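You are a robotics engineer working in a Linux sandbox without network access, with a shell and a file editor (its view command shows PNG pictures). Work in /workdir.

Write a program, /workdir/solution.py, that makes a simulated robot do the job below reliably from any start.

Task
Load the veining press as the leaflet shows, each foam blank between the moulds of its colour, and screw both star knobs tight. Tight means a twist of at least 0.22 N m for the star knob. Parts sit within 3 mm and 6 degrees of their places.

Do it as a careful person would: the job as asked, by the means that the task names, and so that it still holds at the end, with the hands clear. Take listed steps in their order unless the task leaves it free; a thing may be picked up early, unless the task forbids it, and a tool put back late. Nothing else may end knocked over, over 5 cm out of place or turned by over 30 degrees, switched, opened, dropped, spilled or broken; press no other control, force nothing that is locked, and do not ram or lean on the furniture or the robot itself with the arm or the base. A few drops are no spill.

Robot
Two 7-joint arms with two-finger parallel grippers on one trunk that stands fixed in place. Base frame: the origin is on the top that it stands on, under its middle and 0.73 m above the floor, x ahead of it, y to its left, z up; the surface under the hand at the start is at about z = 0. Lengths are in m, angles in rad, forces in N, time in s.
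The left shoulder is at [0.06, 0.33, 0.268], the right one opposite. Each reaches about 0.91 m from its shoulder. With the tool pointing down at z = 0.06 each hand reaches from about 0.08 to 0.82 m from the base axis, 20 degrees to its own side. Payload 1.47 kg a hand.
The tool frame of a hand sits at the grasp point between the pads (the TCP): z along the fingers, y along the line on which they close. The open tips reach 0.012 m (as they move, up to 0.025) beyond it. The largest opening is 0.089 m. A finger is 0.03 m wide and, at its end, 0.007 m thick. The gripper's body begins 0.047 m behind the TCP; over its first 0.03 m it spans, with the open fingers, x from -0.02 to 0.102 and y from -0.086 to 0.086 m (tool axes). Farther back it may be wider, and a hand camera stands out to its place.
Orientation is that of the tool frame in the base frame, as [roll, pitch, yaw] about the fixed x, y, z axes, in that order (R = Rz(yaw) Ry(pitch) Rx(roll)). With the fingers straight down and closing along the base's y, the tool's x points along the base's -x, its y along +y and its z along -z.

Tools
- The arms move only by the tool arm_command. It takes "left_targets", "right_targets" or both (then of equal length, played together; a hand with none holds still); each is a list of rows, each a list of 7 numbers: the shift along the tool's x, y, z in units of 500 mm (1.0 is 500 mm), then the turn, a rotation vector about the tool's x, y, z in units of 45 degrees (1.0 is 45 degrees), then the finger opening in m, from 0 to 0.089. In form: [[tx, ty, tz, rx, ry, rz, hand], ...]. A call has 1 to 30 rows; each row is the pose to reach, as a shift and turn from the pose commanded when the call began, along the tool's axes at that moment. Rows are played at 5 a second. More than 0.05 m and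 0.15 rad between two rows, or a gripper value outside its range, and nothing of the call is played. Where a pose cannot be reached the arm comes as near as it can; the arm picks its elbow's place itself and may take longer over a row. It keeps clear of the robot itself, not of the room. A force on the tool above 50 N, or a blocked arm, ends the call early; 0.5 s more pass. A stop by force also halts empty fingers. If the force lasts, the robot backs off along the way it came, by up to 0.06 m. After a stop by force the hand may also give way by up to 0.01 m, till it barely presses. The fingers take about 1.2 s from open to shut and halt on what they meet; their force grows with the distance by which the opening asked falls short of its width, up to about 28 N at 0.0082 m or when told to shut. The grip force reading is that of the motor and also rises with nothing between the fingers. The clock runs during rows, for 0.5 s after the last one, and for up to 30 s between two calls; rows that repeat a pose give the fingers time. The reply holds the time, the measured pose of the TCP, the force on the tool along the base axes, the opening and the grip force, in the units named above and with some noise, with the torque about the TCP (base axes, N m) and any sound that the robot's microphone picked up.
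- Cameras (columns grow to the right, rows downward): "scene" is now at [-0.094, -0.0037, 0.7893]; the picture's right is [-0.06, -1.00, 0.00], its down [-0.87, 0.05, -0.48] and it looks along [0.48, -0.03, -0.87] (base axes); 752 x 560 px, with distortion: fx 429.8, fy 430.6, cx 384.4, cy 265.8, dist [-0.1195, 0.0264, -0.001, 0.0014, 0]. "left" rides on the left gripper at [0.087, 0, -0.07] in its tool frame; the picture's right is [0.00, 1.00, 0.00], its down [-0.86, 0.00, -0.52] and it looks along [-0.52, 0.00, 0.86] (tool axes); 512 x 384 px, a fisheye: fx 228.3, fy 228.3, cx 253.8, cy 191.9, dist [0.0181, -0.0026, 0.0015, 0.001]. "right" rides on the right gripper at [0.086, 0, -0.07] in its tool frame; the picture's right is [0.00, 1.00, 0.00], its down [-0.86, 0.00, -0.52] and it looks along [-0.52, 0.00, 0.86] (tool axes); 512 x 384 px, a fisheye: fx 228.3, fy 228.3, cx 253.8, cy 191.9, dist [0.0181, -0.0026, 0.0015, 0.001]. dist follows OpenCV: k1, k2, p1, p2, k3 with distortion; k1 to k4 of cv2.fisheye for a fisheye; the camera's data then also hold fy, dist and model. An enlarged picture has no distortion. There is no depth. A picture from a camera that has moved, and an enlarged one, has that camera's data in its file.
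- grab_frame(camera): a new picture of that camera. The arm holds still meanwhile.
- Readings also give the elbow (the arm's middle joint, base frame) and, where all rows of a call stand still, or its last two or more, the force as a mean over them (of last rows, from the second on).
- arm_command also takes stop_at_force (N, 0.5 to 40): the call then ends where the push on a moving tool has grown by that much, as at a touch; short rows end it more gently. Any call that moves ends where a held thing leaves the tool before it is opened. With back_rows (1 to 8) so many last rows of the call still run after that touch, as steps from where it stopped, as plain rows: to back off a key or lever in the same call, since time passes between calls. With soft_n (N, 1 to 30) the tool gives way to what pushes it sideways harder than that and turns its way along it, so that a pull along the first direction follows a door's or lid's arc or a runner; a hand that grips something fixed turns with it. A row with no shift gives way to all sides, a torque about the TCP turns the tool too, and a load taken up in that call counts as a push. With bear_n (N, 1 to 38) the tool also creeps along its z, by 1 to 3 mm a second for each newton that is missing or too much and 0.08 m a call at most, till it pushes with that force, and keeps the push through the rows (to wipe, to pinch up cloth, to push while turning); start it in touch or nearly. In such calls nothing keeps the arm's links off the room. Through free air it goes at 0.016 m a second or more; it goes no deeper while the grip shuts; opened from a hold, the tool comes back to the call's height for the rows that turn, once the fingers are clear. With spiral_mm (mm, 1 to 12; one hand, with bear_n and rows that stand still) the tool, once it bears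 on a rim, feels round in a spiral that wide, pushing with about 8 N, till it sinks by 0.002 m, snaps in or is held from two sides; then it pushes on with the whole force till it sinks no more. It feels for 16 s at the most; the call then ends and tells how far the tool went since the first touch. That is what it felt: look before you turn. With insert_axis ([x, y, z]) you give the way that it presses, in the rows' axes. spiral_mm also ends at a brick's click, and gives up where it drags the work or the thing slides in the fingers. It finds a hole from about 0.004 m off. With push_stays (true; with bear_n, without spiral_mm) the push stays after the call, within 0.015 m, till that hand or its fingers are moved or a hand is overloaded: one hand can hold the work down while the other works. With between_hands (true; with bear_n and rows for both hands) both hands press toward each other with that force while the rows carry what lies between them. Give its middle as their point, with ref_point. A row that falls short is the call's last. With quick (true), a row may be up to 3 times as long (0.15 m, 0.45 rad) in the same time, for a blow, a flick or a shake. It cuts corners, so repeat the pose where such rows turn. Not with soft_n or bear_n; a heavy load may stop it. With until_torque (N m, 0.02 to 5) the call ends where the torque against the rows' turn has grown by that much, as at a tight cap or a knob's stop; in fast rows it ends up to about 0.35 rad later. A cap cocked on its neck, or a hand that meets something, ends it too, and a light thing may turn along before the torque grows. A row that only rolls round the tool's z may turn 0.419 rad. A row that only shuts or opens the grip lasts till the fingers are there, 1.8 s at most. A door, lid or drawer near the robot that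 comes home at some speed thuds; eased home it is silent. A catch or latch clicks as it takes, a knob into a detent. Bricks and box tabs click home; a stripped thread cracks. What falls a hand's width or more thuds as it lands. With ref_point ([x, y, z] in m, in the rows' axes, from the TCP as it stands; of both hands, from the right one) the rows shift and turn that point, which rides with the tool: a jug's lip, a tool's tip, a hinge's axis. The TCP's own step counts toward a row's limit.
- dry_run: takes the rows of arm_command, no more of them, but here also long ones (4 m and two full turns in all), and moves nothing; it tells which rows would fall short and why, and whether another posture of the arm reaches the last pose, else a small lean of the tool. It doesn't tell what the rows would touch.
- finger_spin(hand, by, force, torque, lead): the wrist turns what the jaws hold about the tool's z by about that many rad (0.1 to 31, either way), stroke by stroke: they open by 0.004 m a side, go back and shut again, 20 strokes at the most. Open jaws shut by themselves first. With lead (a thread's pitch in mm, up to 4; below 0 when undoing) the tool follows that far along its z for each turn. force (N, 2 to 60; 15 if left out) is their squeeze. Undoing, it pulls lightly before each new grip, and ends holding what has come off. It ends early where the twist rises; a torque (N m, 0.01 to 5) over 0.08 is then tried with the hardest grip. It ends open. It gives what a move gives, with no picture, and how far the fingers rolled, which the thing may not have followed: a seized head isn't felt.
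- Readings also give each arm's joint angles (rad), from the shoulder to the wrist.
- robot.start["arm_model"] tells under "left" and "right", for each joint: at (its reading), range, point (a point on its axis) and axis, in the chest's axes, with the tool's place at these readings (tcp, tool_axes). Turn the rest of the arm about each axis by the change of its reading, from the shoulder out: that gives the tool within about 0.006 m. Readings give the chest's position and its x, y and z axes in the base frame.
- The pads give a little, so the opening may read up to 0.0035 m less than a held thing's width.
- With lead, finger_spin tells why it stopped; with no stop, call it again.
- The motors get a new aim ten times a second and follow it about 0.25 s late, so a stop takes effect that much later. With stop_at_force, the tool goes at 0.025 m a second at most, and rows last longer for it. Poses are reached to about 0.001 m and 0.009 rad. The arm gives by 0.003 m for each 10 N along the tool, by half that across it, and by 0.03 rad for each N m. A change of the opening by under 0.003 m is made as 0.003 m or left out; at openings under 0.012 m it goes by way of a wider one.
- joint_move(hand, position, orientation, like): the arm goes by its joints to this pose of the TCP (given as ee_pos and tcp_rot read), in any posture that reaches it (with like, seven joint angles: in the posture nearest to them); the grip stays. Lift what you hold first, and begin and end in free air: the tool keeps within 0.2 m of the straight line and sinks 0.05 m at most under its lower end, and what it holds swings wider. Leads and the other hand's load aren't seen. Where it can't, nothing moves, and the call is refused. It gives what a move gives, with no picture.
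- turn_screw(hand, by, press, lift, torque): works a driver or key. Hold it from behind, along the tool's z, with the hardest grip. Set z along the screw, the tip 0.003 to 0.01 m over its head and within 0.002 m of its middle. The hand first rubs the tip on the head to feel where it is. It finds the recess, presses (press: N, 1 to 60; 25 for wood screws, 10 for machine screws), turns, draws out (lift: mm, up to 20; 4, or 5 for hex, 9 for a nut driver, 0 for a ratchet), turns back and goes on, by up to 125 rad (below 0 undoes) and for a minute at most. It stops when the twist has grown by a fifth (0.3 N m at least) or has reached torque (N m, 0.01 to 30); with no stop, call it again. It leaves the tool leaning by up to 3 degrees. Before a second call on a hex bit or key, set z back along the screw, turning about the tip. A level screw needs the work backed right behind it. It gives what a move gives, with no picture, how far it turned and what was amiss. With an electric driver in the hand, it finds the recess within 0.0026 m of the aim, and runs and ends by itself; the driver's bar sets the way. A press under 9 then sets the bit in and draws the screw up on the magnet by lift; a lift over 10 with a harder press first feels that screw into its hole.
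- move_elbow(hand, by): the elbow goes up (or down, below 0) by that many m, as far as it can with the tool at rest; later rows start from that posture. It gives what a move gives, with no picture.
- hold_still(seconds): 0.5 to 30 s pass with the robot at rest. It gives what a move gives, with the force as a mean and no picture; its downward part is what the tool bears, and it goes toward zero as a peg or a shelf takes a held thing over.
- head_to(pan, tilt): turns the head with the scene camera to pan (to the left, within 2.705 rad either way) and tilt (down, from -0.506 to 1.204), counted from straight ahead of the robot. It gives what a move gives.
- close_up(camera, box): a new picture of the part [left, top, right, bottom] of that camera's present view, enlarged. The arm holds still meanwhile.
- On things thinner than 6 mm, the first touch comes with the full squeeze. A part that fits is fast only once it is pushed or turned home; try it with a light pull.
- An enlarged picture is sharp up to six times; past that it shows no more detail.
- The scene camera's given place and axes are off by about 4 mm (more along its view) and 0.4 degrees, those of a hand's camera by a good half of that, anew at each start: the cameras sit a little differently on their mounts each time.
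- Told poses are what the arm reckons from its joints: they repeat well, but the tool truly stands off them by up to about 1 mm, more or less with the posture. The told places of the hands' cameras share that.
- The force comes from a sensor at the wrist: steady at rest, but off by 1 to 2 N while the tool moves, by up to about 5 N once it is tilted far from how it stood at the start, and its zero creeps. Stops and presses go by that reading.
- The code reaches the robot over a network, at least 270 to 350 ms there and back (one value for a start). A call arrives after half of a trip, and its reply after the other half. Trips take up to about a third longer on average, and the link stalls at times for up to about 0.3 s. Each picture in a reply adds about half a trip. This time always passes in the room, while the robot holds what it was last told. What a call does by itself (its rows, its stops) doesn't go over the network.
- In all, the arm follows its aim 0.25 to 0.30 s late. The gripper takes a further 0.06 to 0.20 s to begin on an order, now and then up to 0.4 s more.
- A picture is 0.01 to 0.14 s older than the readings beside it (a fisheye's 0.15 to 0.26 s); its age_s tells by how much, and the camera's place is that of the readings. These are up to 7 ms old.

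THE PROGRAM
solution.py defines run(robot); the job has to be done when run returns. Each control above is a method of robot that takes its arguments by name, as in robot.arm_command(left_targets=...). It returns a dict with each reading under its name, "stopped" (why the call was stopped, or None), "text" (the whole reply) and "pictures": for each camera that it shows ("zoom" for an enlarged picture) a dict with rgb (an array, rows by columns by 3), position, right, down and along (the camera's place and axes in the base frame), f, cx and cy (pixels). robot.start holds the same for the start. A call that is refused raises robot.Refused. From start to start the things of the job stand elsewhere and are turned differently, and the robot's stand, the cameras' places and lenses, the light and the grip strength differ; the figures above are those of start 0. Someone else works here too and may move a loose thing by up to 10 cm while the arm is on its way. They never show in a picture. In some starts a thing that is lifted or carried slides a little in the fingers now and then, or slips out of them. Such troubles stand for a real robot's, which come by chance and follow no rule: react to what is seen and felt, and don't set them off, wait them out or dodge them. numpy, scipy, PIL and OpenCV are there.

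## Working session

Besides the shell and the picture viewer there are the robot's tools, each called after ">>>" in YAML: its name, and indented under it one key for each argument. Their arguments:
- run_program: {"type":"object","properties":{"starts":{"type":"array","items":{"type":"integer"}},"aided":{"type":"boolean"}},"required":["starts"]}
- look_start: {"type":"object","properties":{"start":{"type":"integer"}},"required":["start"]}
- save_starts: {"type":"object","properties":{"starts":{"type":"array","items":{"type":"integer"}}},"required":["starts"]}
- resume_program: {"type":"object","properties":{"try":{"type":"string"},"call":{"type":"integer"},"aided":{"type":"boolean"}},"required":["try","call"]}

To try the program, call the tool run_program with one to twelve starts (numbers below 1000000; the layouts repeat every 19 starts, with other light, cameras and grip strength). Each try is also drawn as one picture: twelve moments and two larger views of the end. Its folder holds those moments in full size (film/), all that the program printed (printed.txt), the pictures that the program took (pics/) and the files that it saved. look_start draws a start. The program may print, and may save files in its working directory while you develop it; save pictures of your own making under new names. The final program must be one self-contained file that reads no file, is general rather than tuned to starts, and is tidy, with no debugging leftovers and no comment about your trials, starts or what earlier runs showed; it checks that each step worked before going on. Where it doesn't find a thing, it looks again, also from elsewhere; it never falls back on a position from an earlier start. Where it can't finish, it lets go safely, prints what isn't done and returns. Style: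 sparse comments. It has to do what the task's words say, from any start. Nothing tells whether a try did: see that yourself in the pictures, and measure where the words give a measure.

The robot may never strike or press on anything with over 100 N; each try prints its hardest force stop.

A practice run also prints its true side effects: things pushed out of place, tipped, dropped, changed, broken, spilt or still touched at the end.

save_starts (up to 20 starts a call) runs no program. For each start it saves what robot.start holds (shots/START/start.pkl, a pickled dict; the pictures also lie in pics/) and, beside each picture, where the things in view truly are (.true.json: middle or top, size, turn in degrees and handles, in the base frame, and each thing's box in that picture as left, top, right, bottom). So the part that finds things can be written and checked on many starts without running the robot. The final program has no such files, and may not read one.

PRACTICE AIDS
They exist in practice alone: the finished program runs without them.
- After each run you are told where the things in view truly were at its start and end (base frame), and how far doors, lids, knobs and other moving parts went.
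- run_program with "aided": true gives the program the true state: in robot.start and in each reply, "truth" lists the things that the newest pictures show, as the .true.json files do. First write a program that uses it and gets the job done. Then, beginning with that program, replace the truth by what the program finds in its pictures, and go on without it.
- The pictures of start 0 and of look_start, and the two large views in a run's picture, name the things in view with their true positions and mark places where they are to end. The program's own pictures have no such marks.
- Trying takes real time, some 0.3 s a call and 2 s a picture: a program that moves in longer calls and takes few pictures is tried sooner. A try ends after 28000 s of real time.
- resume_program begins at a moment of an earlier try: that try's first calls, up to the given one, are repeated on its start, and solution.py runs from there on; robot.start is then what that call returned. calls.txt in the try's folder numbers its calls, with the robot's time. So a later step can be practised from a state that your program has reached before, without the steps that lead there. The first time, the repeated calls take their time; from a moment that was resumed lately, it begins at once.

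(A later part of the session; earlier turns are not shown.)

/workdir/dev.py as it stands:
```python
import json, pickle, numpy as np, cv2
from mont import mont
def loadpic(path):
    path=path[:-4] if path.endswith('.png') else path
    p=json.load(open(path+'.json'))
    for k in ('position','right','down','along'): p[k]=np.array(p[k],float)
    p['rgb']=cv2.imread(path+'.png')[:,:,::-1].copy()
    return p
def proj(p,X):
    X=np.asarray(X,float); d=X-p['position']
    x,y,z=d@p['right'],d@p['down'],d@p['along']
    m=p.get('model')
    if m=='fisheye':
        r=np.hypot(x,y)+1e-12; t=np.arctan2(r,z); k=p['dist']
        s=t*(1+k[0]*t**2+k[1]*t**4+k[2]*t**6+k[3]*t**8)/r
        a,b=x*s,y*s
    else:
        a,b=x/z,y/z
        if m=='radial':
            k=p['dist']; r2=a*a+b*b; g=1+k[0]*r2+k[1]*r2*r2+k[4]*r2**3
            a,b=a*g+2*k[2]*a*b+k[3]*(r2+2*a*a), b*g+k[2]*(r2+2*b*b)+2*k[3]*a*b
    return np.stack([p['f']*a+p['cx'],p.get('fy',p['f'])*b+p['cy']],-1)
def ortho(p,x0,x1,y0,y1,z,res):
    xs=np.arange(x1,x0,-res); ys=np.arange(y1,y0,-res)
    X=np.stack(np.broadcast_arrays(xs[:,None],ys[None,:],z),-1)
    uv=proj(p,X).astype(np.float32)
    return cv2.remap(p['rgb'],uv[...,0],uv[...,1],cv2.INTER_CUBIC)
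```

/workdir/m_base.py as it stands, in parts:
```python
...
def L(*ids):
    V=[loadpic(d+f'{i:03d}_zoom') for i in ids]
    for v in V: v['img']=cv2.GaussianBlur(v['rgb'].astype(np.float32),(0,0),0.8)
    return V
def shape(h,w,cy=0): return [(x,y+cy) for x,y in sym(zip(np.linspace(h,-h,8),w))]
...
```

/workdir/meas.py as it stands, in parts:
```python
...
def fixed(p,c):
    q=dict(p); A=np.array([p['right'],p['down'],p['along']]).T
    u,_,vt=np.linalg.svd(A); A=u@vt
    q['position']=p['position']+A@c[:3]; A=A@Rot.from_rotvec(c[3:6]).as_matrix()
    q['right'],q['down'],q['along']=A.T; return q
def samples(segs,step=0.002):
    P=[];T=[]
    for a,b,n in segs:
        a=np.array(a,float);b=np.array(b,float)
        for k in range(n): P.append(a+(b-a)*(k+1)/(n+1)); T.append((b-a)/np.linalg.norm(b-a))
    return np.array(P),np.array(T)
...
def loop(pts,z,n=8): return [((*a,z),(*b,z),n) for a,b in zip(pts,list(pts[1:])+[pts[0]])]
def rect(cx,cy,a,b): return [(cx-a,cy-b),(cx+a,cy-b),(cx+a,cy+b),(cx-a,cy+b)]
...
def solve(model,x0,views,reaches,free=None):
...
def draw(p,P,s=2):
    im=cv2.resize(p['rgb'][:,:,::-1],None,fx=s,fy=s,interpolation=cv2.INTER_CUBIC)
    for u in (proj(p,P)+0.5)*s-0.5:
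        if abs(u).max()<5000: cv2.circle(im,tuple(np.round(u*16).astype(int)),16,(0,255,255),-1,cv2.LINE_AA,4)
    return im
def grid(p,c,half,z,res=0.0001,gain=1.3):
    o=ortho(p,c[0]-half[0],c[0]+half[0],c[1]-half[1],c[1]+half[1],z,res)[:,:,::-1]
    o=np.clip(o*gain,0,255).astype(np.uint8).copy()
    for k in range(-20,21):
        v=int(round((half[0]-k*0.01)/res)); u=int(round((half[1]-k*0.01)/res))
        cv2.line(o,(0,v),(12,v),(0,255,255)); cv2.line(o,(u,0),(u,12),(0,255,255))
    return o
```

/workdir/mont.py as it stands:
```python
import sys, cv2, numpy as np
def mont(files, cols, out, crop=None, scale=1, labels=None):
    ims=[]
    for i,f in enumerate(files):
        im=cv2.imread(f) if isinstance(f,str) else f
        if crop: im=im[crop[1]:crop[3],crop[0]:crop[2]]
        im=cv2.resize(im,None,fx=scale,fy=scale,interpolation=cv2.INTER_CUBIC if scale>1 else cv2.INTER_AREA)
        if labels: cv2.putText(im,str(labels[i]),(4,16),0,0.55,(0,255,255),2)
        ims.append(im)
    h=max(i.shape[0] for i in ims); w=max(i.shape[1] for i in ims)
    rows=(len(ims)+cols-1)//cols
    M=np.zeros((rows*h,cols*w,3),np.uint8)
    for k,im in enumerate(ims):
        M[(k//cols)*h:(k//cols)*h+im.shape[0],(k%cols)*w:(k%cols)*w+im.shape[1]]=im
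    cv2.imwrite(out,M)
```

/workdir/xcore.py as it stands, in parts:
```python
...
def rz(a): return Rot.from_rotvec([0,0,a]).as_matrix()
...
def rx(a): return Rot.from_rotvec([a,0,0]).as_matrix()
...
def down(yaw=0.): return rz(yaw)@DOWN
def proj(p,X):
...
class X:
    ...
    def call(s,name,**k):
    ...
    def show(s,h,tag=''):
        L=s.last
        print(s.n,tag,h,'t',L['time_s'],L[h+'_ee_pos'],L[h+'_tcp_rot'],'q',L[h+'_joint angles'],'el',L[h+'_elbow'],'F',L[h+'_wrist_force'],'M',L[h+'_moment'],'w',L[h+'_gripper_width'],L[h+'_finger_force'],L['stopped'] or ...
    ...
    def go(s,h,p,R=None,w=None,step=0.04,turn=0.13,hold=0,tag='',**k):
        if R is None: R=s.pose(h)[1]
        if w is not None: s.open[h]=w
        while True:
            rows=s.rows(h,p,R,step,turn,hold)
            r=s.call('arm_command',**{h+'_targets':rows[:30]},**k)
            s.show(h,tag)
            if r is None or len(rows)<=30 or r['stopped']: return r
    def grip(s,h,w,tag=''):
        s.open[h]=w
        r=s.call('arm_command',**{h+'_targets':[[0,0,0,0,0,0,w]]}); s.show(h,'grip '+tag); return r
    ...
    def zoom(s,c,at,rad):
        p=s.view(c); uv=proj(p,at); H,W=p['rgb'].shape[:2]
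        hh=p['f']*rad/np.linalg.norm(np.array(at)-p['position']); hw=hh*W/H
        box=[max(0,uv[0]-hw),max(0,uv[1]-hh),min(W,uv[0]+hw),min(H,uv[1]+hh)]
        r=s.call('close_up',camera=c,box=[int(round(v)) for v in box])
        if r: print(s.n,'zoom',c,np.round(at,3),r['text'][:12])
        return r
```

View /workdir/m1.png

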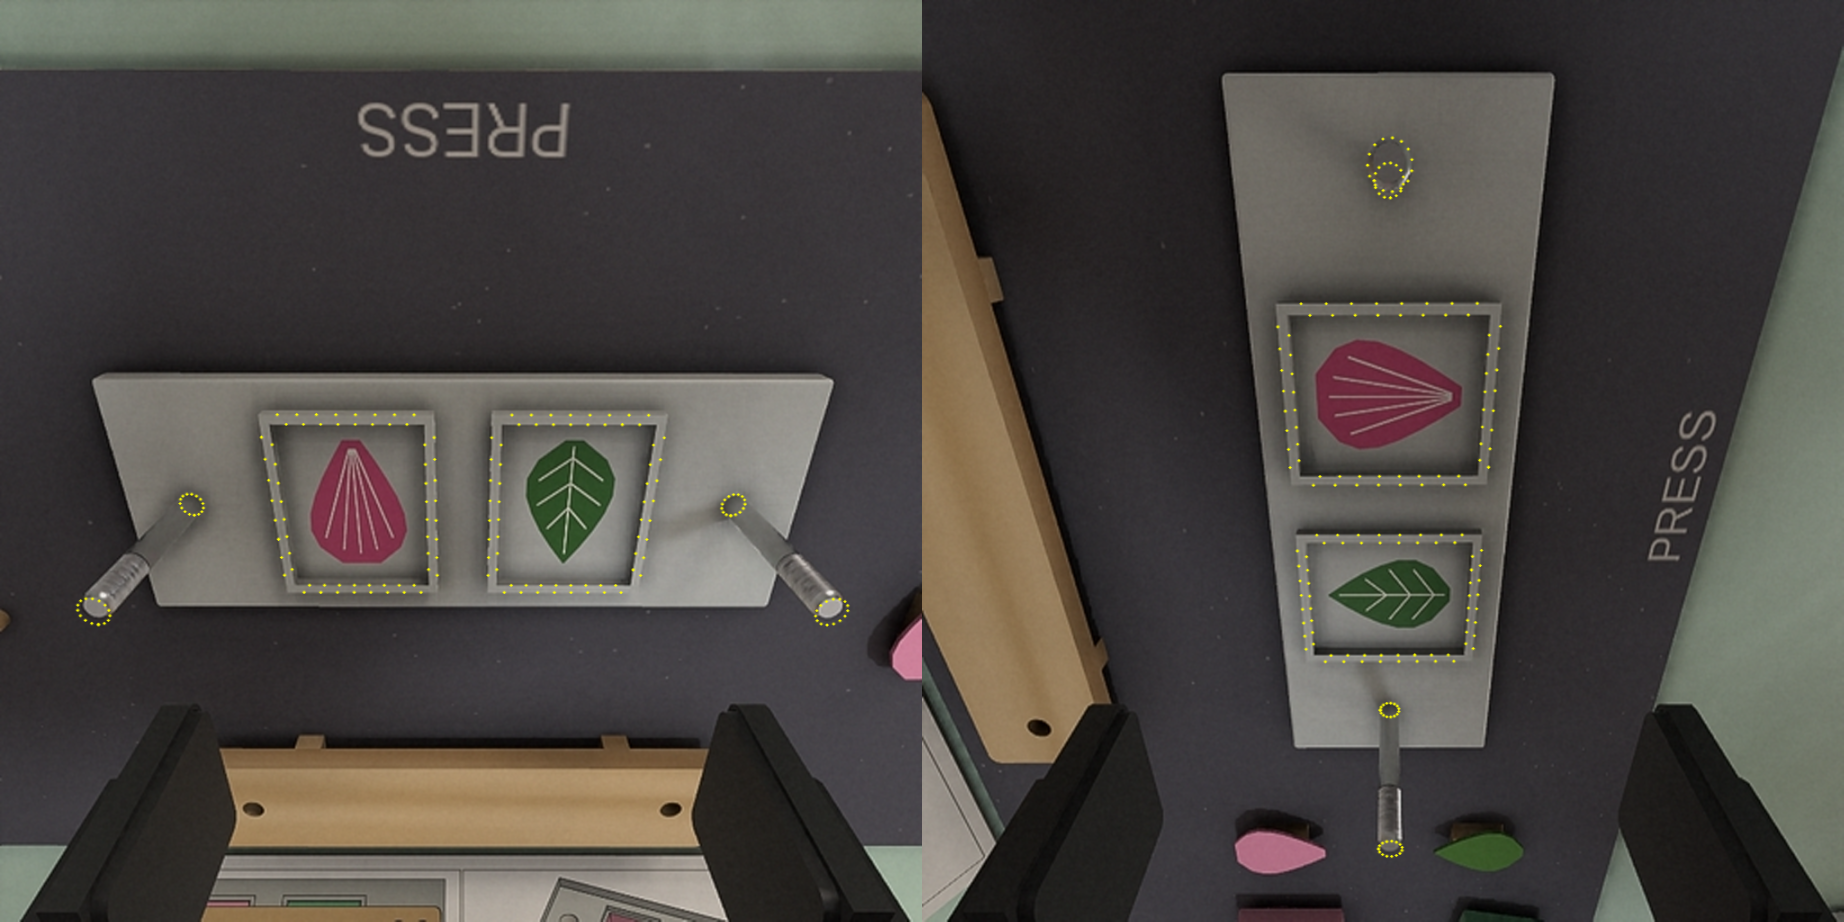

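```bash
cd /workdir; cat > m_parts.py <<'E'
from m_base import *
x=np.load('c1.npy'); c=x[:6]
lw=x[12:20]/1.0045; pw=x[20:28]/1.0045
def place(P,T,y):
    R=Rot.from_rotvec([0,0,y[3]]).as_matrix(); return P@R.T+y[:3],T@R.T
def circ(r,z,n=24,cx=0,cy=0):
    a=np.arange(n)*2*np.pi/n; return np.stack([cx+r*np.cos(a),cy+r*np.sin(a),a*0+z],1),np.stack([-np.sin(a),np.cos(a),a*0],1)
ims=[]
def run(name,ids,f,y0,stage,c=c):
    V=L(*ids)
    def m(y,i):
        P,T=f(y,i); return (fixed(V[i],c),*place(P,T,y))
    y=solve(m,y0,V,[20,12,8],free=stage); y=solve(m,y,V,[6,3,2]); print(name,np.round(y*1000,2))
    for i in range(len(V)): ims.append(draw(*m(y,i)[:2],s=1))
    return y
def top(i,z=0):
    s=loop(rect(0,0,0.029,0.024),z,10); return s
run('petal blank',(40,42),lambda y,i:samples(loop(shape(y[4],y[5:13]),0,3)),[0.389,0.19,0.018,0,0.0225,*(pw-0.0005)],[0,1,2,3])
run('leaf blank',(45,47),lambda y,i:samples(loop(shape(y[4],y[5:13]),0,3)),[0.289,0.19,0.018,0,0.0225,*(lw-0.0005).clip(1e-4)],[0,1,2,3])
run('leaf lower',(49,52),lambda y,i:samples(loop(rect(0,0,y[13],y[14]),0,10)+loop(shape(y[4],y[5:13]),0,3)),[0.289,0.355,0.024,0,0.0245,*(lw+0.0015),0.029,0.024],[0,1,2,3])
run('petal lower',(54,56),lambda y,i:samples(loop(rect(0,0,y[13],y[14]),0,10)+loop(shape(y[4],y[5:13]),0,3)),[0.389,0.355,0.024,0,0.0245,*(pw+0.0015),0.029,0.024],[0,1,2,3])
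run('petal upper',(59,61),lambda y,i:samples(loop(rect(0,0,y[13],y[14]),0,10)+loop(shape(y[4],y[5:13]),0,3)),[0.389,0.27,0.025,0,0.023,*(pw),0.029,0.024],[0,1,2,3])
run('leaf upper',(63,66),lambda y,i:samples(loop(rect(0,0,y[13],y[14]),0,10)+loop(shape(y[4],y[5:13]),0,3)),[0.275,0.281,0.025,np.radians(77),0.023,*(lw),0.029,0.024],[0,1,2,3])
mont(ims,4,'m1.png',scale=0.8)
z=np.zeros(6)
o=[grid(loadpic(d+'090_zoom'),[0.389,-0.34],[0.025,0.025],0.026),grid(loadpic(d+'085_zoom'),[0.389,-0.255],[0.025,0.025],0.019),grid(loadpic(d+'092_zoom'),[0.472,-0.138],[0.025,0.025],0.038),grid(loadpic(d+'093_zoom'),[0.479,-0.095],[0.03,0.025],0.028)]
mont(o,4,'m2.png',scale=0.9)
E
python3 m_parts.py | grep -v median
```

```text
petal blank [389.35 190.84  16.83  -1.79  22.46   6.86  14.23  16.51  15.98  13.7   10.6    6.88   2.8 ]
leaf blank [289.13 190.68  17.15  -0.69  22.34   0.29   5.02   9.15  12.32  14.48  14.48  11.08   2.84]
leaf lower [289.39 355.96  22.89   0.55  23.93   0.81   5.92  10.38  13.81  16.    15.92  12.19   3.38  29.03  24.01]
petal lower [389.51 355.85  22.78  -0.    23.96   7.32  15.34  17.98  17.52  15.2   11.87   7.92   3.52  29.06  24.06]
petal upper [389.47 270.78  23.5    0.4   23.06   7.08  14.68  17.12  16.55  14.2   10.96   7.18   3.    28.9   23.89]
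leaf upper [ 275.08  281.73   24.82 1349.7    22.9     0.32    5.25    9.52   12.82   15.02   14.94   11.34    2.89   28.69   23.7 ]
```

View /workdir/m1.png

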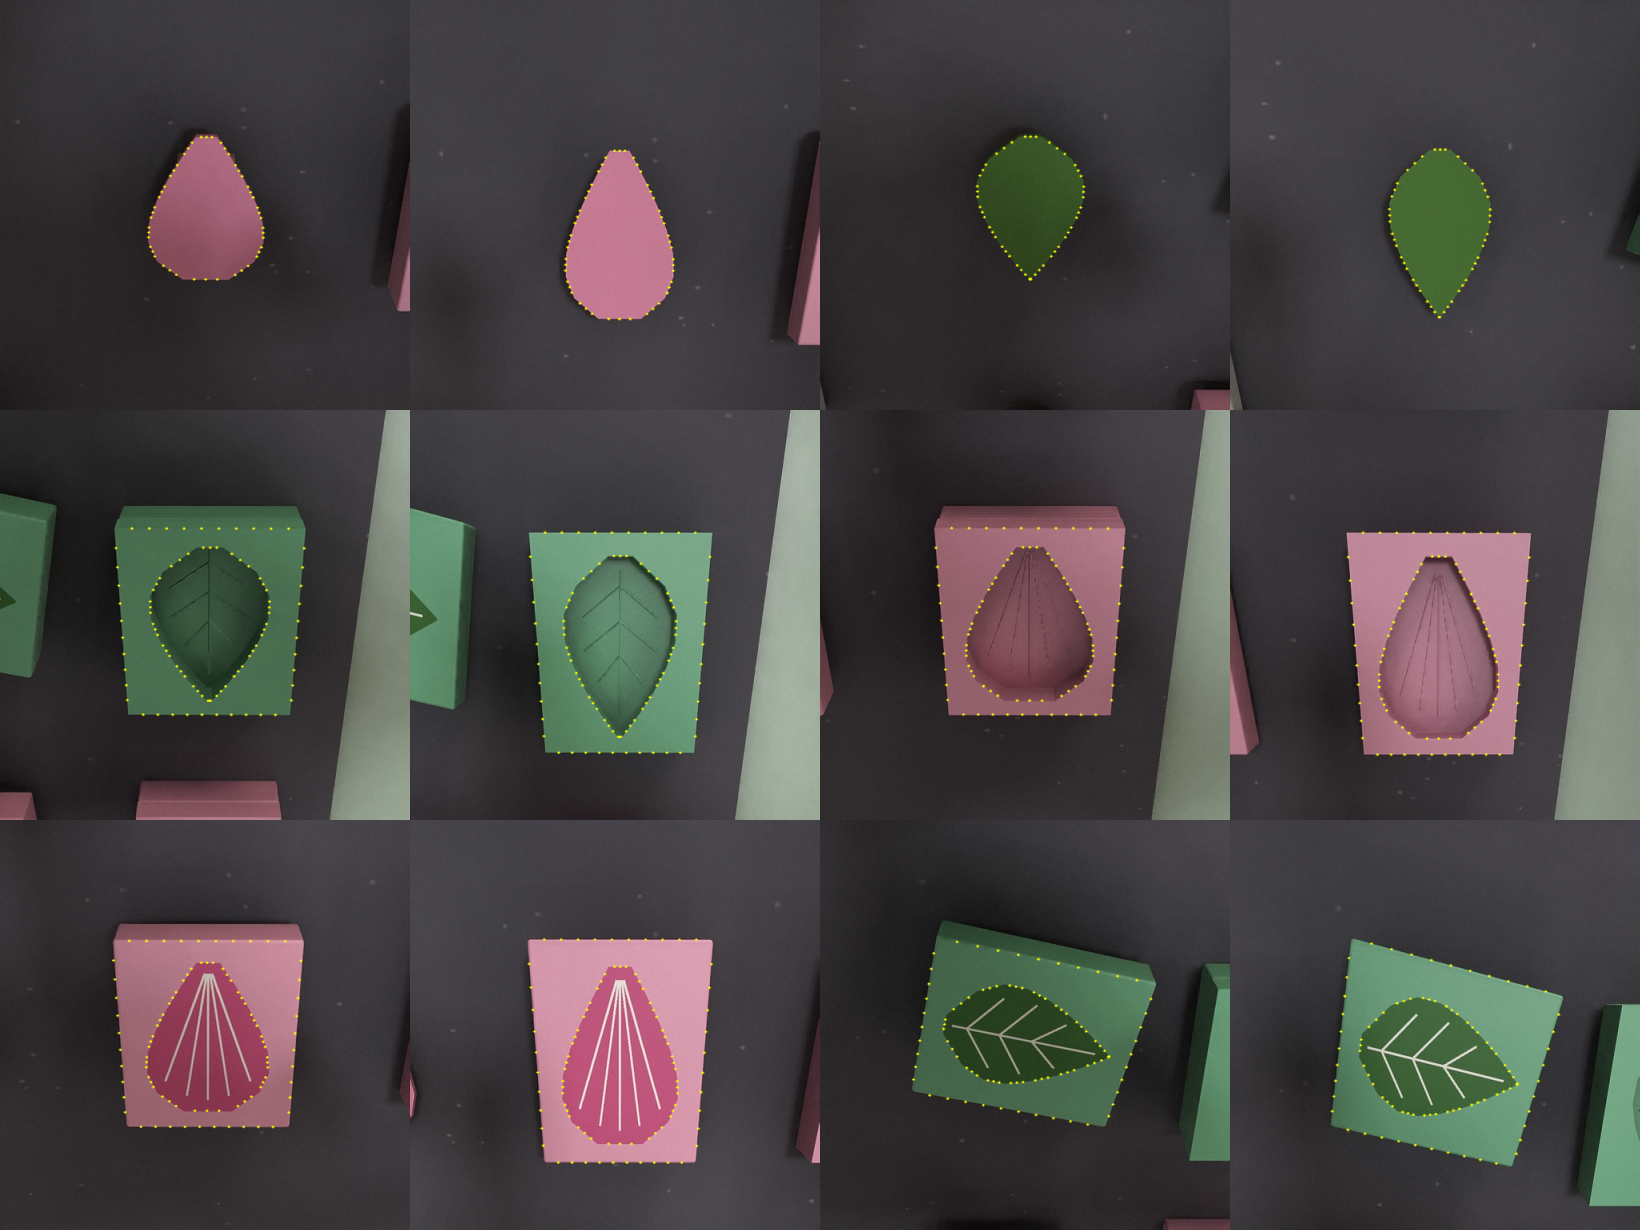

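View /workdir/m2.png

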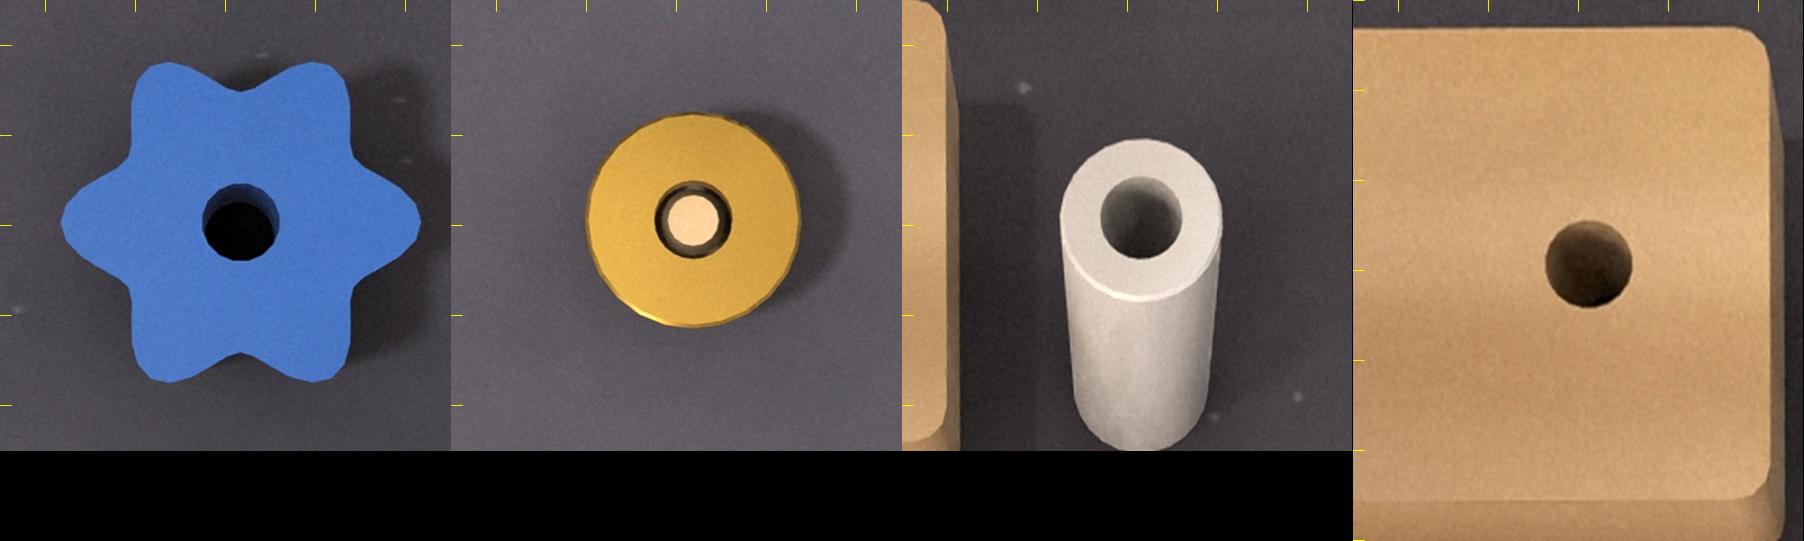

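```bash
cd /workdir
cat > exp.py <<'E'
def run(robot):
    x=X(robot); pi=np.pi
    h='left'
    # gripper profile
    c=x.cam['scene']; at=np.array([0.36,0.12,0.30]); v=at-c['position']; v/=np.linalg.norm(v)
    X_=-v; Z=np.array([1.,0,0]); Z-=v*(Z@v); Z/=np.linalg.norm(Z); Z=Z
    R=np.array([X_,np.cross(Z,X_),Z]).T
    x.go(h,[0.33,0.12,0.33],down(0))
    x.go('right',[0.389,-0.255,0.25],down(0))
    x.call('move_elbow',hand='right',by=0.1); x.show('right')
    x.go(h,[0.36,0.10,0.30],down(pi/2))
    Z=np.array([0,-1.,0]); X_=v-Z*(v@Z); X_/=np.linalg.norm(X_)
    for w in (0.089,0.048,0.018):
        x.grip(h,w)
        # seen by the right hand's camera
        if w==0.089:
            x.go(h,[0.40,0.05,0.16],down(0)@rz(pi/2).T if False else down(pi/2))
            x.go(h,[0.40,0.05,0.16],down(pi/2))
            x.go('right',[0.40,-0.17,0.16],rx(0.9)@down(pi/2),hold=1)
            x.call('grab_frame',camera='right')
        x.zoom('right',[0.40,0.05,0.19],0.09)
    x.grip(h,0.089)
    x.go(h,[0.40,0.05,0.16],down(0),hold=1)
    x.zoom('right',[0.40,0.05,0.22],0.13)
    # upper mould seen from the side
    x.go(h,[0.389,0.27,0.16],down(pi/2),hold=1)
    x.go(h,[0.389,0.27,0.0365],down(pi/2),w=0.07,hold=2)
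    x.grip(h,0.05)
    x.go(h,[0.389,0.27,0.08],hold=1)
    x.zoom(h,[0.389,0.27,0.065],0.04)
    x.go(h,[0.389,0.27,0.22])
    x.go(h,[0.40,0.0,0.26],hold=1)
    x.zoom('right',[0.40,0.0,0.24],0.045)
    x.go(h,[0.40,0.0,0.26],rx(-0.8)@down(pi/2),hold=1)
    x.zoom('right',[0.40,-0.015,0.245],0.045)
    x.go(h,[0.389,0.27,0.22],down(pi/2))
    x.go(h,[0.389,0.27,0.045]); x.go(h,[0.389,0.27,0.03],stop_at_force=3); x.grip(h,0.07)
    x.go(h,[0.389,0.27,0.12])
    # blanks
    for at,w in (([0.289-0.006,0.19],0.029),([0.389+0.006,0.19],0.033)):
        x.go(h,[*at,0.1],down(0),w=0.045)
        x.go(h,[*at,0.039],hold=2)
        x.zoom(h,[*at,0.017],0.03)
        x.grip(h,w+0.003); x.grip(h,w-0.001)
        x.zoom(h,[*at,0.017],0.03)
        x.go(h,[*at,0.06],hold=1)
        x.zoom(h,[*at,0.038],0.03)
        x.grip(h,w-0.004)
        x.zoom(h,[*at,0.038],0.03)
        x.go(h,[*at,0.0395],hold=1); x.grip(h,0.045)
        x.go(h,[*at,0.1])
    x.call('grab_frame',camera=h)
E
cat xcore.py exp.py > solution.py
```

```text
(no output)
```

>>> run_program:
  starts: [1]
  aided: true

```text
start 1: the program ran to its end; ended at 88 s after 59 calls; force stops 0; side effects: none; picture: runs/004_start1/film.png
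truly, at the start (base frame, m): lower leaf mould middle [0.289, 0.355, 0.015], turned -90.0 degrees; leaf blank middle [0.289, 0.19, 0.017], turned -90.0 degrees; upper leaf mould middle [0.275, 0.281, 0.016], turned -13.0 degrees; stop sleeve middle [0.248, -0.288, 0.022], turned -133.0 degrees; thick washer middle [0.289, -0.255, 0.017], turned -90.0 degrees; lower petal mould middle [0.389, 0.355, 0.015], turned -90.0 degrees; petal blank middle [0.389, 0.19, 0.017], turned -90.0 degrees; upper petal mould middle [0.389, 0.27, 0.016], turned -90.0 degrees; stop sleeve middle [0.472, -0.138, 0.022], turned 176.0 degrees; thick washer middle [0.389, -0.255, 0.017], turned -90.0 degrees; press bar middle [0.479, 0.0, 0.022], turned -90.0 degrees; star knob middle [0.289, -0.34, 0.016], turned -90.0 degrees; star knob middle [0.389, -0.34, 0.016], turned -90.0 degrees; press leaflet middle [0.639, 0.0, 0.133], turned -90.0 degrees; press project board middle [0.374, 0.0, 0.009], turned -90.0 degrees; press base middle [0.334, 0.0, 0.046], turned -90.0 degrees
truly, at the end (base frame, m): lower leaf mould middle [0.289, 0.355, 0.015], turned -90.0 degrees; leaf blank middle [0.29, 0.19, 0.017], turned -90.0 degrees; upper leaf mould middle [0.275, 0.281, 0.016], turned -13.0 degrees; stop sleeve middle [0.248, -0.288, 0.022], turned -133.0 degrees; thick washer middle [0.289, -0.255, 0.017], turned -90.0 degrees; lower petal mould middle [0.389, 0.355, 0.015], turned -90.0 degrees; petal blank middle [0.39, 0.191, 0.017], turned -90.0 degrees; upper petal mould middle [0.389, 0.271, 0.016], turned -90.0 degrees; stop sleeve middle [0.472, -0.138, 0.022], turned 176.0 degrees; thick washer middle [0.389, -0.255, 0.017], turned -90.0 degrees; press bar middle [0.479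, 0.0, 0.022], turned -90.0 degrees; star knob middle [0.289, -0.34, 0.016], turned -90.0 degrees; star knob middle [0.389, -0.34, 0.016], turned -90.0 degrees; press project board middle [0.374, 0.0, 0.009], turned -90.0 degrees; press base middle [0.334, 0.0, 0.046], turned -90.0 degrees; press leaflet middle [0.639, 0.0, 0.133], turned -90.0 degrees
, 3.14] q [0.429, -0.267, 0.161, 2.972, 0.103, 0.435, -2.653] el [0.032, 0.3341, 0.5642] F [0.3, -0.2, 0.6] M [0.04, 0.02, 0.0] w 0.0288 10.1 
44 grip  left t 70.0 [0.2836, 0.1896, 0.0393] [-3.14, -0.002, 3.14] q [0.429, -0.267, 0.159, 2.972, 0.103, 0.435, -2.653] el [0.032, 0.3341, 0.5642] F [0.1, 0.0, 0.2] M [0.01, 0.01, 0.0] w 0.0456 0.1 
45  left t 71.3 [0.2826, 0.1898, 0.1005] [-3.14, 0.002, 3.14] q [0.447, -0.529, 0.133, 2.927, 0.101, 0.74, -2.656] el [-0.0359, 0.3679, 0.547] F [0.2, -0.3, 0.1] M [0.04, 0.02, 0.0] w 0.0456 0.1 
46  left t 72.9 [0.3957, 0.191, 0.0991] [-3.14, -0.002, 3.14] q [0.351, -0.133, 0.042, 2.601, 0.012, 0.675, -2.759] el [0.072, 0.323, 0.5649] F [-0.8, -0.4, -0.1] M [0.08, -0.12, 0.01] w 0.0456 0.1 
47  left t 74.6 [0.3941, 0.1902, 0.0386] [-3.14, -0.002, 3.14] q [0.351, 0.045, 0.045, 2.639, -0.002, 0.459, -2.747] el [0.1212, 0.3049, 0.558] F [0.1, 0.0, -0.1] M [0.01, 0.0, 0.01] w 0.0456 0.0 
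48 zoom left [0.395 0.19  0.017] 3.19 times; 
49 grip  left t 76.5 [0.3941, 0.1902, 0.0387] [-3.14, 0.0, 3.14] q [0.351, 0.044, 0.045, 2.639, -0.002, 0.459, -2.747] el [0.1212, 0.3049, 0.558] F [0.2, 0.0, -0.1] M [0.02, 0.01, 0.0] w 0.0355 0.2 
50 grip  left t 78.1 [0.3944, 0.1901, 0.0397] [-3.14, 0.0, 3.14] q [0.351, 0.042, 0.045, 2.639, 0.0, 0.463, -2.747] el [0.1199, 0.306, 0.559] F [-0.2, 0.0, -0.2] M [0.0, -0.02, 0.0] w 0.0329 1.2 
51 zoom left [0.395 0.19  0.017] 3.23 times; 
52  left t 80.0 [0.3947, 0.1891, 0.0595] [-3.14, 0.0, 3.14] q [0.349, -0.021, 0.047, 2.63, 0.005, 0.532, -2.751] el [0.103, 0.3118, 0.562] F [0.0, -0.2, -0.2] M [0.04, 0.0, -0.01] w 0.0329 0.8 
53 zoom left [0.395 0.19  0.038] 3.17 times; 
54 grip  left t 82.1 [0.3947, 0.1892, 0.0593] [-3.14, -0.002, 3.14] q [0.349, -0.021, 0.047, 2.63, 0.005, 0.532, -2.751] el [0.103, 0.3118, 0.562] F [-0.1, -0.4, -0.1] M [0.07, 0.0, 0.0] w 0.0329 10.1 
55 zoom left [0.395 0.19  0.038] 3.19 times; 
56  left t 83.9 [0.3956, 0.1906, 0.0397] [-3.14, 0.0, 3.14] q [0.346, 0.044, 0.047, 2.635, 0.0, 0.463, -2.751] el [0.1199, 0.306, 0.5581] F [-0.1, -0.7, 0.6] M [0.07, -0.04, 0.0] w 0.0329 9.4 
57 grip  left t 85.7 [0.3954, 0.1907, 0.0396] [-3.14, 0.0, 3.14] q [0.346, 0.044, 0.045, 2.635, 0.0, 0.463, -2.751] el [0.1199, 0.306, 0.5581] F [-0.3, -0.4, 0.0] M [0.06, -0.05, 0.0] w 0.0451 0.0 
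58  left t 87.0 [0.3952, 0.1902, 0.1006] [-3.14, 0.002, 3.14] q [0.346, -0.138, 0.049, 2.602, 0.014, 0.675, -2.759] el [0.0698, 0.3241, 0.565] F [-0.1, -0.2, 0.0] M [0.04, -0.02, 0.0] w 0.0451 0.1
```

```bash
cd /workdir; grep -v zoom runs/004_start1/printed.txt | sed -E 's/ q \[[^]]*\] el \[[^]]*\]//' | sed -n '12,36p'; ls runs/004_start1/pics | grep -v json | tr '\n' ' '; python3 -c "
from mont import *
import glob
f=sorted(glob.glob('runs/004_start1/pics/*.png'))[3:]
mont(f[:8],4,'m1.png',scale=0.9,labels=[x[-12:-4] for x in f[:8]])
mont(f[8:16],4,'m2.png',scale=0.7,labels=[x[-12:-4] for x in f[8:]])
"
```

```text
16  left t 27.6 [0.4, 0.0502, 0.1599] [-3.14, 0.0, 3.141] F [0.4, -0.3, -0.3] M [0.05, 0.06, 0.0] w 0.0888 0.1 
18  left t 31.7 [0.3894, 0.2704, 0.1608] [-3.138, 0.002, -1.572] F [-0.1, -0.2, -0.2] M [0.03, -0.01, 0.0] w 0.0888 0.1 
19  left t 33.8 [0.3883, 0.2689, 0.0365] [3.138, 0.002, -1.573] F [-0.1, -0.3, 0.2] M [0.06, -0.02, -0.01] w 0.0701 0.1 
20 grip  left t 35.5 [0.3883, 0.269, 0.0367] [3.138, 0.002, -1.573] F [-0.1, -0.3, 0.6] M [0.05, -0.04, 0.0] w 0.058 20.1 
21  left t 37.0 [0.3883, 0.2704, 0.08] [3.138, 0.002, -1.573] F [0.1, -0.2, -0.6] M [0.03, 0.0, 0.0] w 0.058 20.8 
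23  left t 39.2 [0.3892, 0.2706, 0.2206] [3.138, 0.002, -1.573] F [0.0, -0.1, -0.4] M [0.02, -0.02, -0.01] w 0.058 20.2 
24  left t 41.7 [0.4011, -0.0003, 0.2597] [3.138, 0.002, -1.573] F [-0.1, -0.1, -0.8] M [0.01, -0.01, 0.0] w 0.058 20.4 
26  left t 44.7 [0.3995, 0.0003, 0.2608] [3.141, -0.799, -1.569] F [0.2, -0.7, 0.4] M [0.17, 0.02, -0.03] w 0.058 20.3 
28  left t 47.5 [0.3892, 0.2699, 0.2185] [-3.14, -0.002, -1.569] F [0.1, -0.1, -0.7] M [0.02, 0.01, 0.0] w 0.058 20.4 
29  left t 49.4 [0.3892, 0.2689, 0.0454] [-3.14, -0.002, -1.571] F [0.0, -0.2, -0.7] M [0.03, -0.01, 0.0] w 0.058 20.4 
30  left t 51.0 [0.389, 0.2704, 0.0366] [3.141, -0.002, -1.571] F [0.0, 0.1, 0.5] M [0.05, 0.06, 0.0] w 0.058 20.2 stopped in row 1 (left hand): the force on the tool changed by as much as was asked; the commanded pose now lies on the row's line, as far along as the tool got
31 grip  left t 52.5 [0.3891, 0.2703, 0.0365] [3.141, -0.002, -1.571] F [0.1, -0.2, -0.2] M [0.03, 0.02, 0.0] w 0.0701 0.1 
32  left t 54.0 [0.3882, 0.2706, 0.12] [-3.14, -0.002, -1.571] F [-0.2, 0.5, -0.3] M [-0.07, -0.03, 0.0] w 0.0701 0.1 
33  left t 57.5 [0.2833, 0.1897, 0.0998] [3.14, 0.006, 3.138] F [-0.1, -0.1, -0.4] M [0.03, -0.02, 0.01] w 0.0451 0.1 
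34  left t 59.2 [0.2827, 0.1896, 0.0393] [-3.14, 0.0, 3.14] F [-0.1, -0.2, -0.3] M [0.04, -0.02, 0.0] w 0.0451 0.0 
36 grip  left t 61.6 [0.2827, 0.1897, 0.0392] [-3.14, 0.0, 3.14] F [0.0, -0.1, -0.3] M [0.02, -0.01, 0.0] w 0.0319 0.1 
37 grip  left t 63.0 [0.2827, 0.1897, 0.0391] [-3.14, 0.0, 3.14] F [0.0, -0.1, -0.2] M [0.01, -0.02, -0.01] w 0.0288 1.7 
39  left t 64.8 [0.2827, 0.1902, 0.0599] [3.141, -0.002, 3.14] F [-0.2, 0.2, -0.4] M [-0.03, 0.0, -0.01] w 0.0288 1.7 
41 grip  left t 66.6 [0.2825, 0.1901, 0.0605] [-3.14, -0.002, 3.14] F [-0.2, -0.1, -0.4] M [0.01, -0.03, 0.0] w 0.0288 9.9 
43  left t 68.4 [0.2837, 0.1895, 0.0394] [-3.14, 0.0, 3.14] F [0.3, -0.2, 0.6] M [0.04, 0.02, 0.0] w 0.0288 10.1 
44 grip  left t 70.0 [0.2836, 0.1896, 0.0393] [-3.14, -0.002, 3.14] F [0.1, 0.0, 0.2] M [0.01, 0.01, 0.0] w 0.0456 0.1 
45  left t 71.3 [0.2826, 0.1898, 0.1005] [-3.14, 0.002, 3.14] F [0.2, -0.3, 0.1] M [0.04, 0.02, 0.0] w 0.0456 0.1 
46  left t 72.9 [0.3957, 0.191, 0.0991] [-3.14, -0.002, 3.14] F [-0.8, -0.4, -0.1] M [0.08, -0.12, 0.01] w 0.0456 0.1 
47  left t 74.6 [0.3941, 0.1902, 0.0386] [-3.14, -0.002, 3.14] F [0.1, 0.0, -0.1] M [0.01, 0.0, 0.01] w 0.0456 0.0 
49 grip  left t 76.5 [0.3941, 0.1902, 0.0387] [-3.14, 0.0, 3.14] F [0.2, 0.0, -0.1] M [0.02, 0.01, 0.0] w 0.0355 0.2 
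000_left.png 000_right.png 000_scene.png 012_right.png 013_zoom.png 015_zoom.png 017_zoom.png 022_zoom.png 028_zoom.png 032_zoom.png 035_zoom.png 045_zoom.png 049_zoom.png 051_zoom.png 053_zoom.png 061_zoom.png 064_zoom.png 067_zoom.png 069_zoom.png 074_left.png 
```

View /workdir/m1.png

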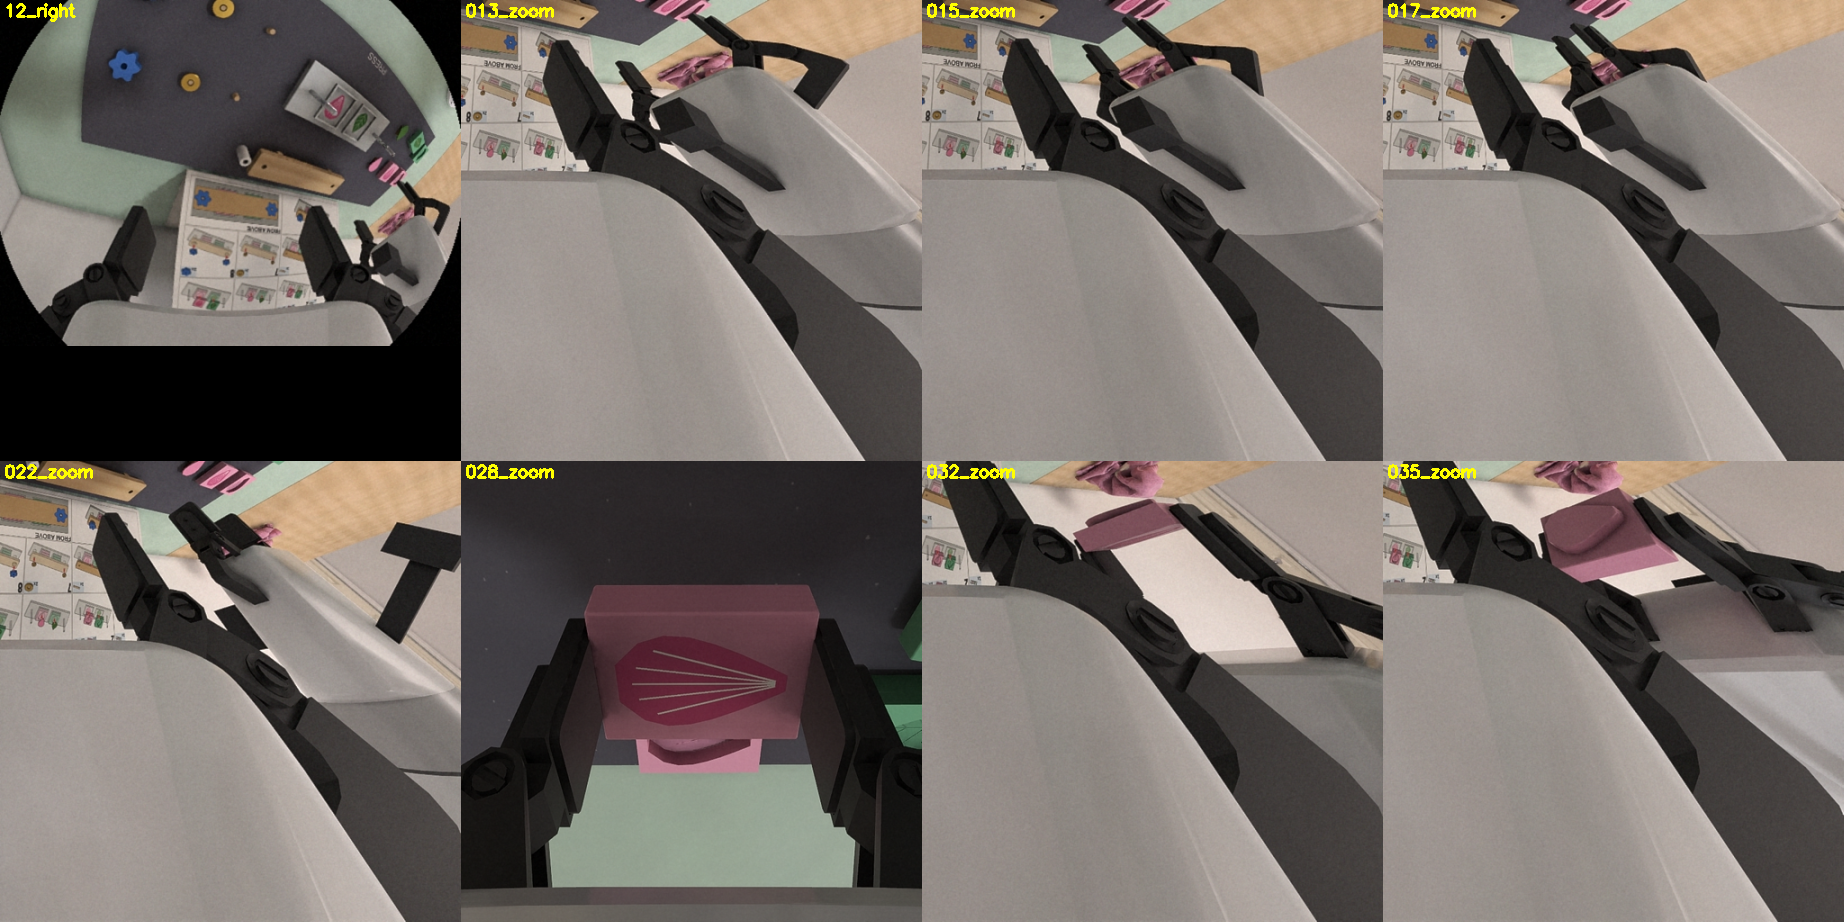

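View /workdir/m2.png

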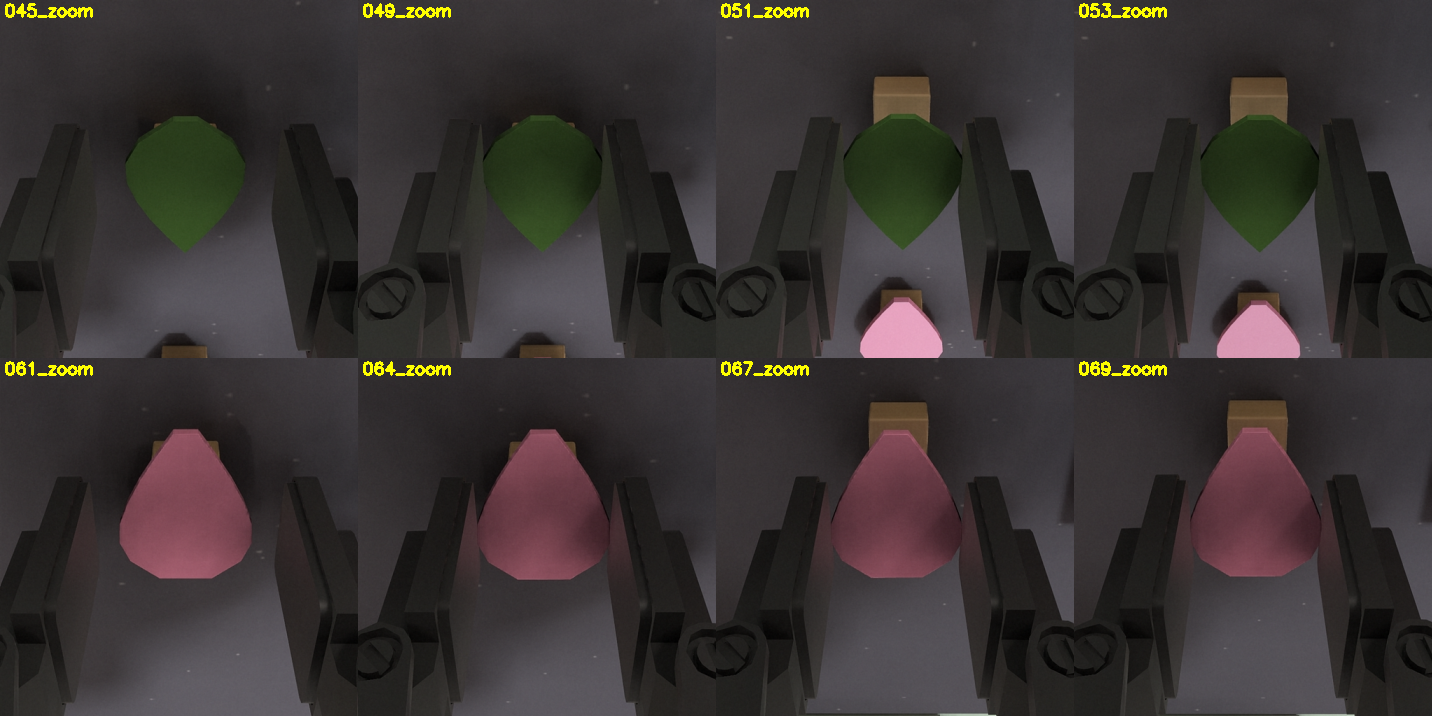

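```bash
cd /workdir; cat > kin.py <<'E'
import numpy as np, pickle
from scipy.spatial.transform import Rotation as Rot
def fk(m,q,chest=np.array([0,0,0.2679])):
    R=np.eye(3); t=np.zeros(3); pts=[]; axs=[]
    for a,p,q0,qi in zip(np.array(m['axis']),np.array(m['point']),m['at'],q):
        pts.append(R@p+t+chest); axs.append(R@a)
        Ri=Rot.from_rotvec(a/np.linalg.norm(a)*(qi-q0)).as_matrix()
        t=t+R@(p-Ri@p); R=R@Ri
    return np.array(pts),np.array(axs),R@m['tcp']+t+chest,R@np.array(m['tool_axes']).T
E
python3 - <<'E'
from meas import *
from kin import fk
np.set_printoptions(suppress=True,precision=4,linewidth=200)
def plane(p,O,U,V,ur,vr,res):
    us=np.arange(*ur,res); vs=np.arange(*vr,res)
    X=O+us[None,:,None]*U+vs[:,None,None]*V
    uv=proj(p,X).astype(np.float32); o=cv2.remap(p['rgb'],uv[...,0],uv[...,1],cv2.INTER_CUBIC)[:,:,::-1]
    o=(255*(o/255.)**0.55).astype(np.uint8).copy()
    for k in range(-20,21):
        u=int((k*0.01-ur[0])/res); v=int((k*0.01-vr[0])/res); c=(0,0,255) if k==0 else (0,200,200)
        for vv in range(0,o.shape[0],6): 
            if 0<=u<o.shape[1]: o[vv,u]=c
        if 0<=v<o.shape[0]: o[v,::6]=c
    return o
d='runs/004_start1/pics/'
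O=np.array([0.40,0.05,0.16]); ims=[]
for f in ('013','015'):
    ims.append(plane(loadpic(d+f+'_zoom'),O+[0,-0.008,0],np.array([1.,0,0]),np.array([0,0,-1.]),(-0.11,0.03),(-0.14,0.04),0.0003))
ims.append(plane(loadpic(d+'022_zoom'),O+[0,-0.01,0],np.array([1.,0,0]),np.array([0,0,-1.]),(-0.12,0.08),(-0.14,0.04),0.0003))
mont(ims,3,'m1.png',scale=0.95)
ims=[]
for s in (2,4,8,10,17,3):
    st=pickle.load(open(f'shots/{s}/start.pkl','rb')); p=loadpic(f'shots/{s}/pics/000_scene'); im=p['rgb'][:,:,::-1].copy()
    for h in ('left','right'):
        m=st['arm_model'][h]; P,A,t,R=fk(m,m['at'])
        if s==2: 
            P0,A0,t0,R0=fk(m,np.zeros(7)); print(h,P0,A0,t0,R0)
        for k,ax in ((1,1),(3,3),(5,5)):
            for o in (-0.1,-0.05,0,0.05,0.1):
                u=proj(p,P[k]+A[ax]*o); cv2.circle(im,tuple(u.astype(int)),4,(0,0,255) if o>0 else (255,0,0) if o<0 else (0,255,0),-1)
        cv2.polylines(im,[proj(p,np.r_[P,[t]]).astype(np.int32)],False,(0,255,255))
    ims.append(im)
mont(ims,3,'m2.png',scale=0.8)
E
```

```text
left [[ 0.06    0.33    0.2679]
 [ 0.06    0.33    0.2679]
 [ 0.06    0.33    0.5609]
 [ 0.1125  0.3301  0.5609]
 [ 0.0351  0.33    0.9034]
 [ 0.0351  0.33    0.9034]
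 [-0.041   0.33    1.0003]] [[ 0.      0.     -1.    ]
 [-0.      1.      0.    ]
 [-0.      0.     -1.    ]
 [-0.      1.     -0.    ]
 [ 0.     -0.0001 -1.    ]
 [-0.0001  0.9999 -0.0001]
 [ 0.0001 -0.0001 -1.    ]] [-0.041   0.33    1.1501] [[-1.      0.0001 -0.0001]
 [-0.0001 -1.      0.0001]
 [-0.0001  0.0001  1.    ]]
right [[ 0.06   -0.33    0.2679]
 [ 0.06   -0.33    0.2679]
 [ 0.06   -0.33    0.5609]
 [ 0.1125 -0.33    0.5609]
 [ 0.0349 -0.33    0.9034]
 [ 0.0349 -0.33    0.9034]
 [-0.041  -0.33    1.0005]] [[ 0.      0.      1.    ]
 [-0.      1.      0.    ]
 [ 0.0001 -0.      1.    ]
 [-0.0001  1.     -0.    ]
 [ 0.0001  0.0001  1.    ]
 [ 0.      1.     -0.    ]
 [ 0.0001  0.0001  1.    ]] [-0.0409 -0.33    1.1503] [[-1.     -0.      0.0001]
 [ 0.     -1.      0.0001]
 [ 0.0001  0.0001  1.    ]]
```

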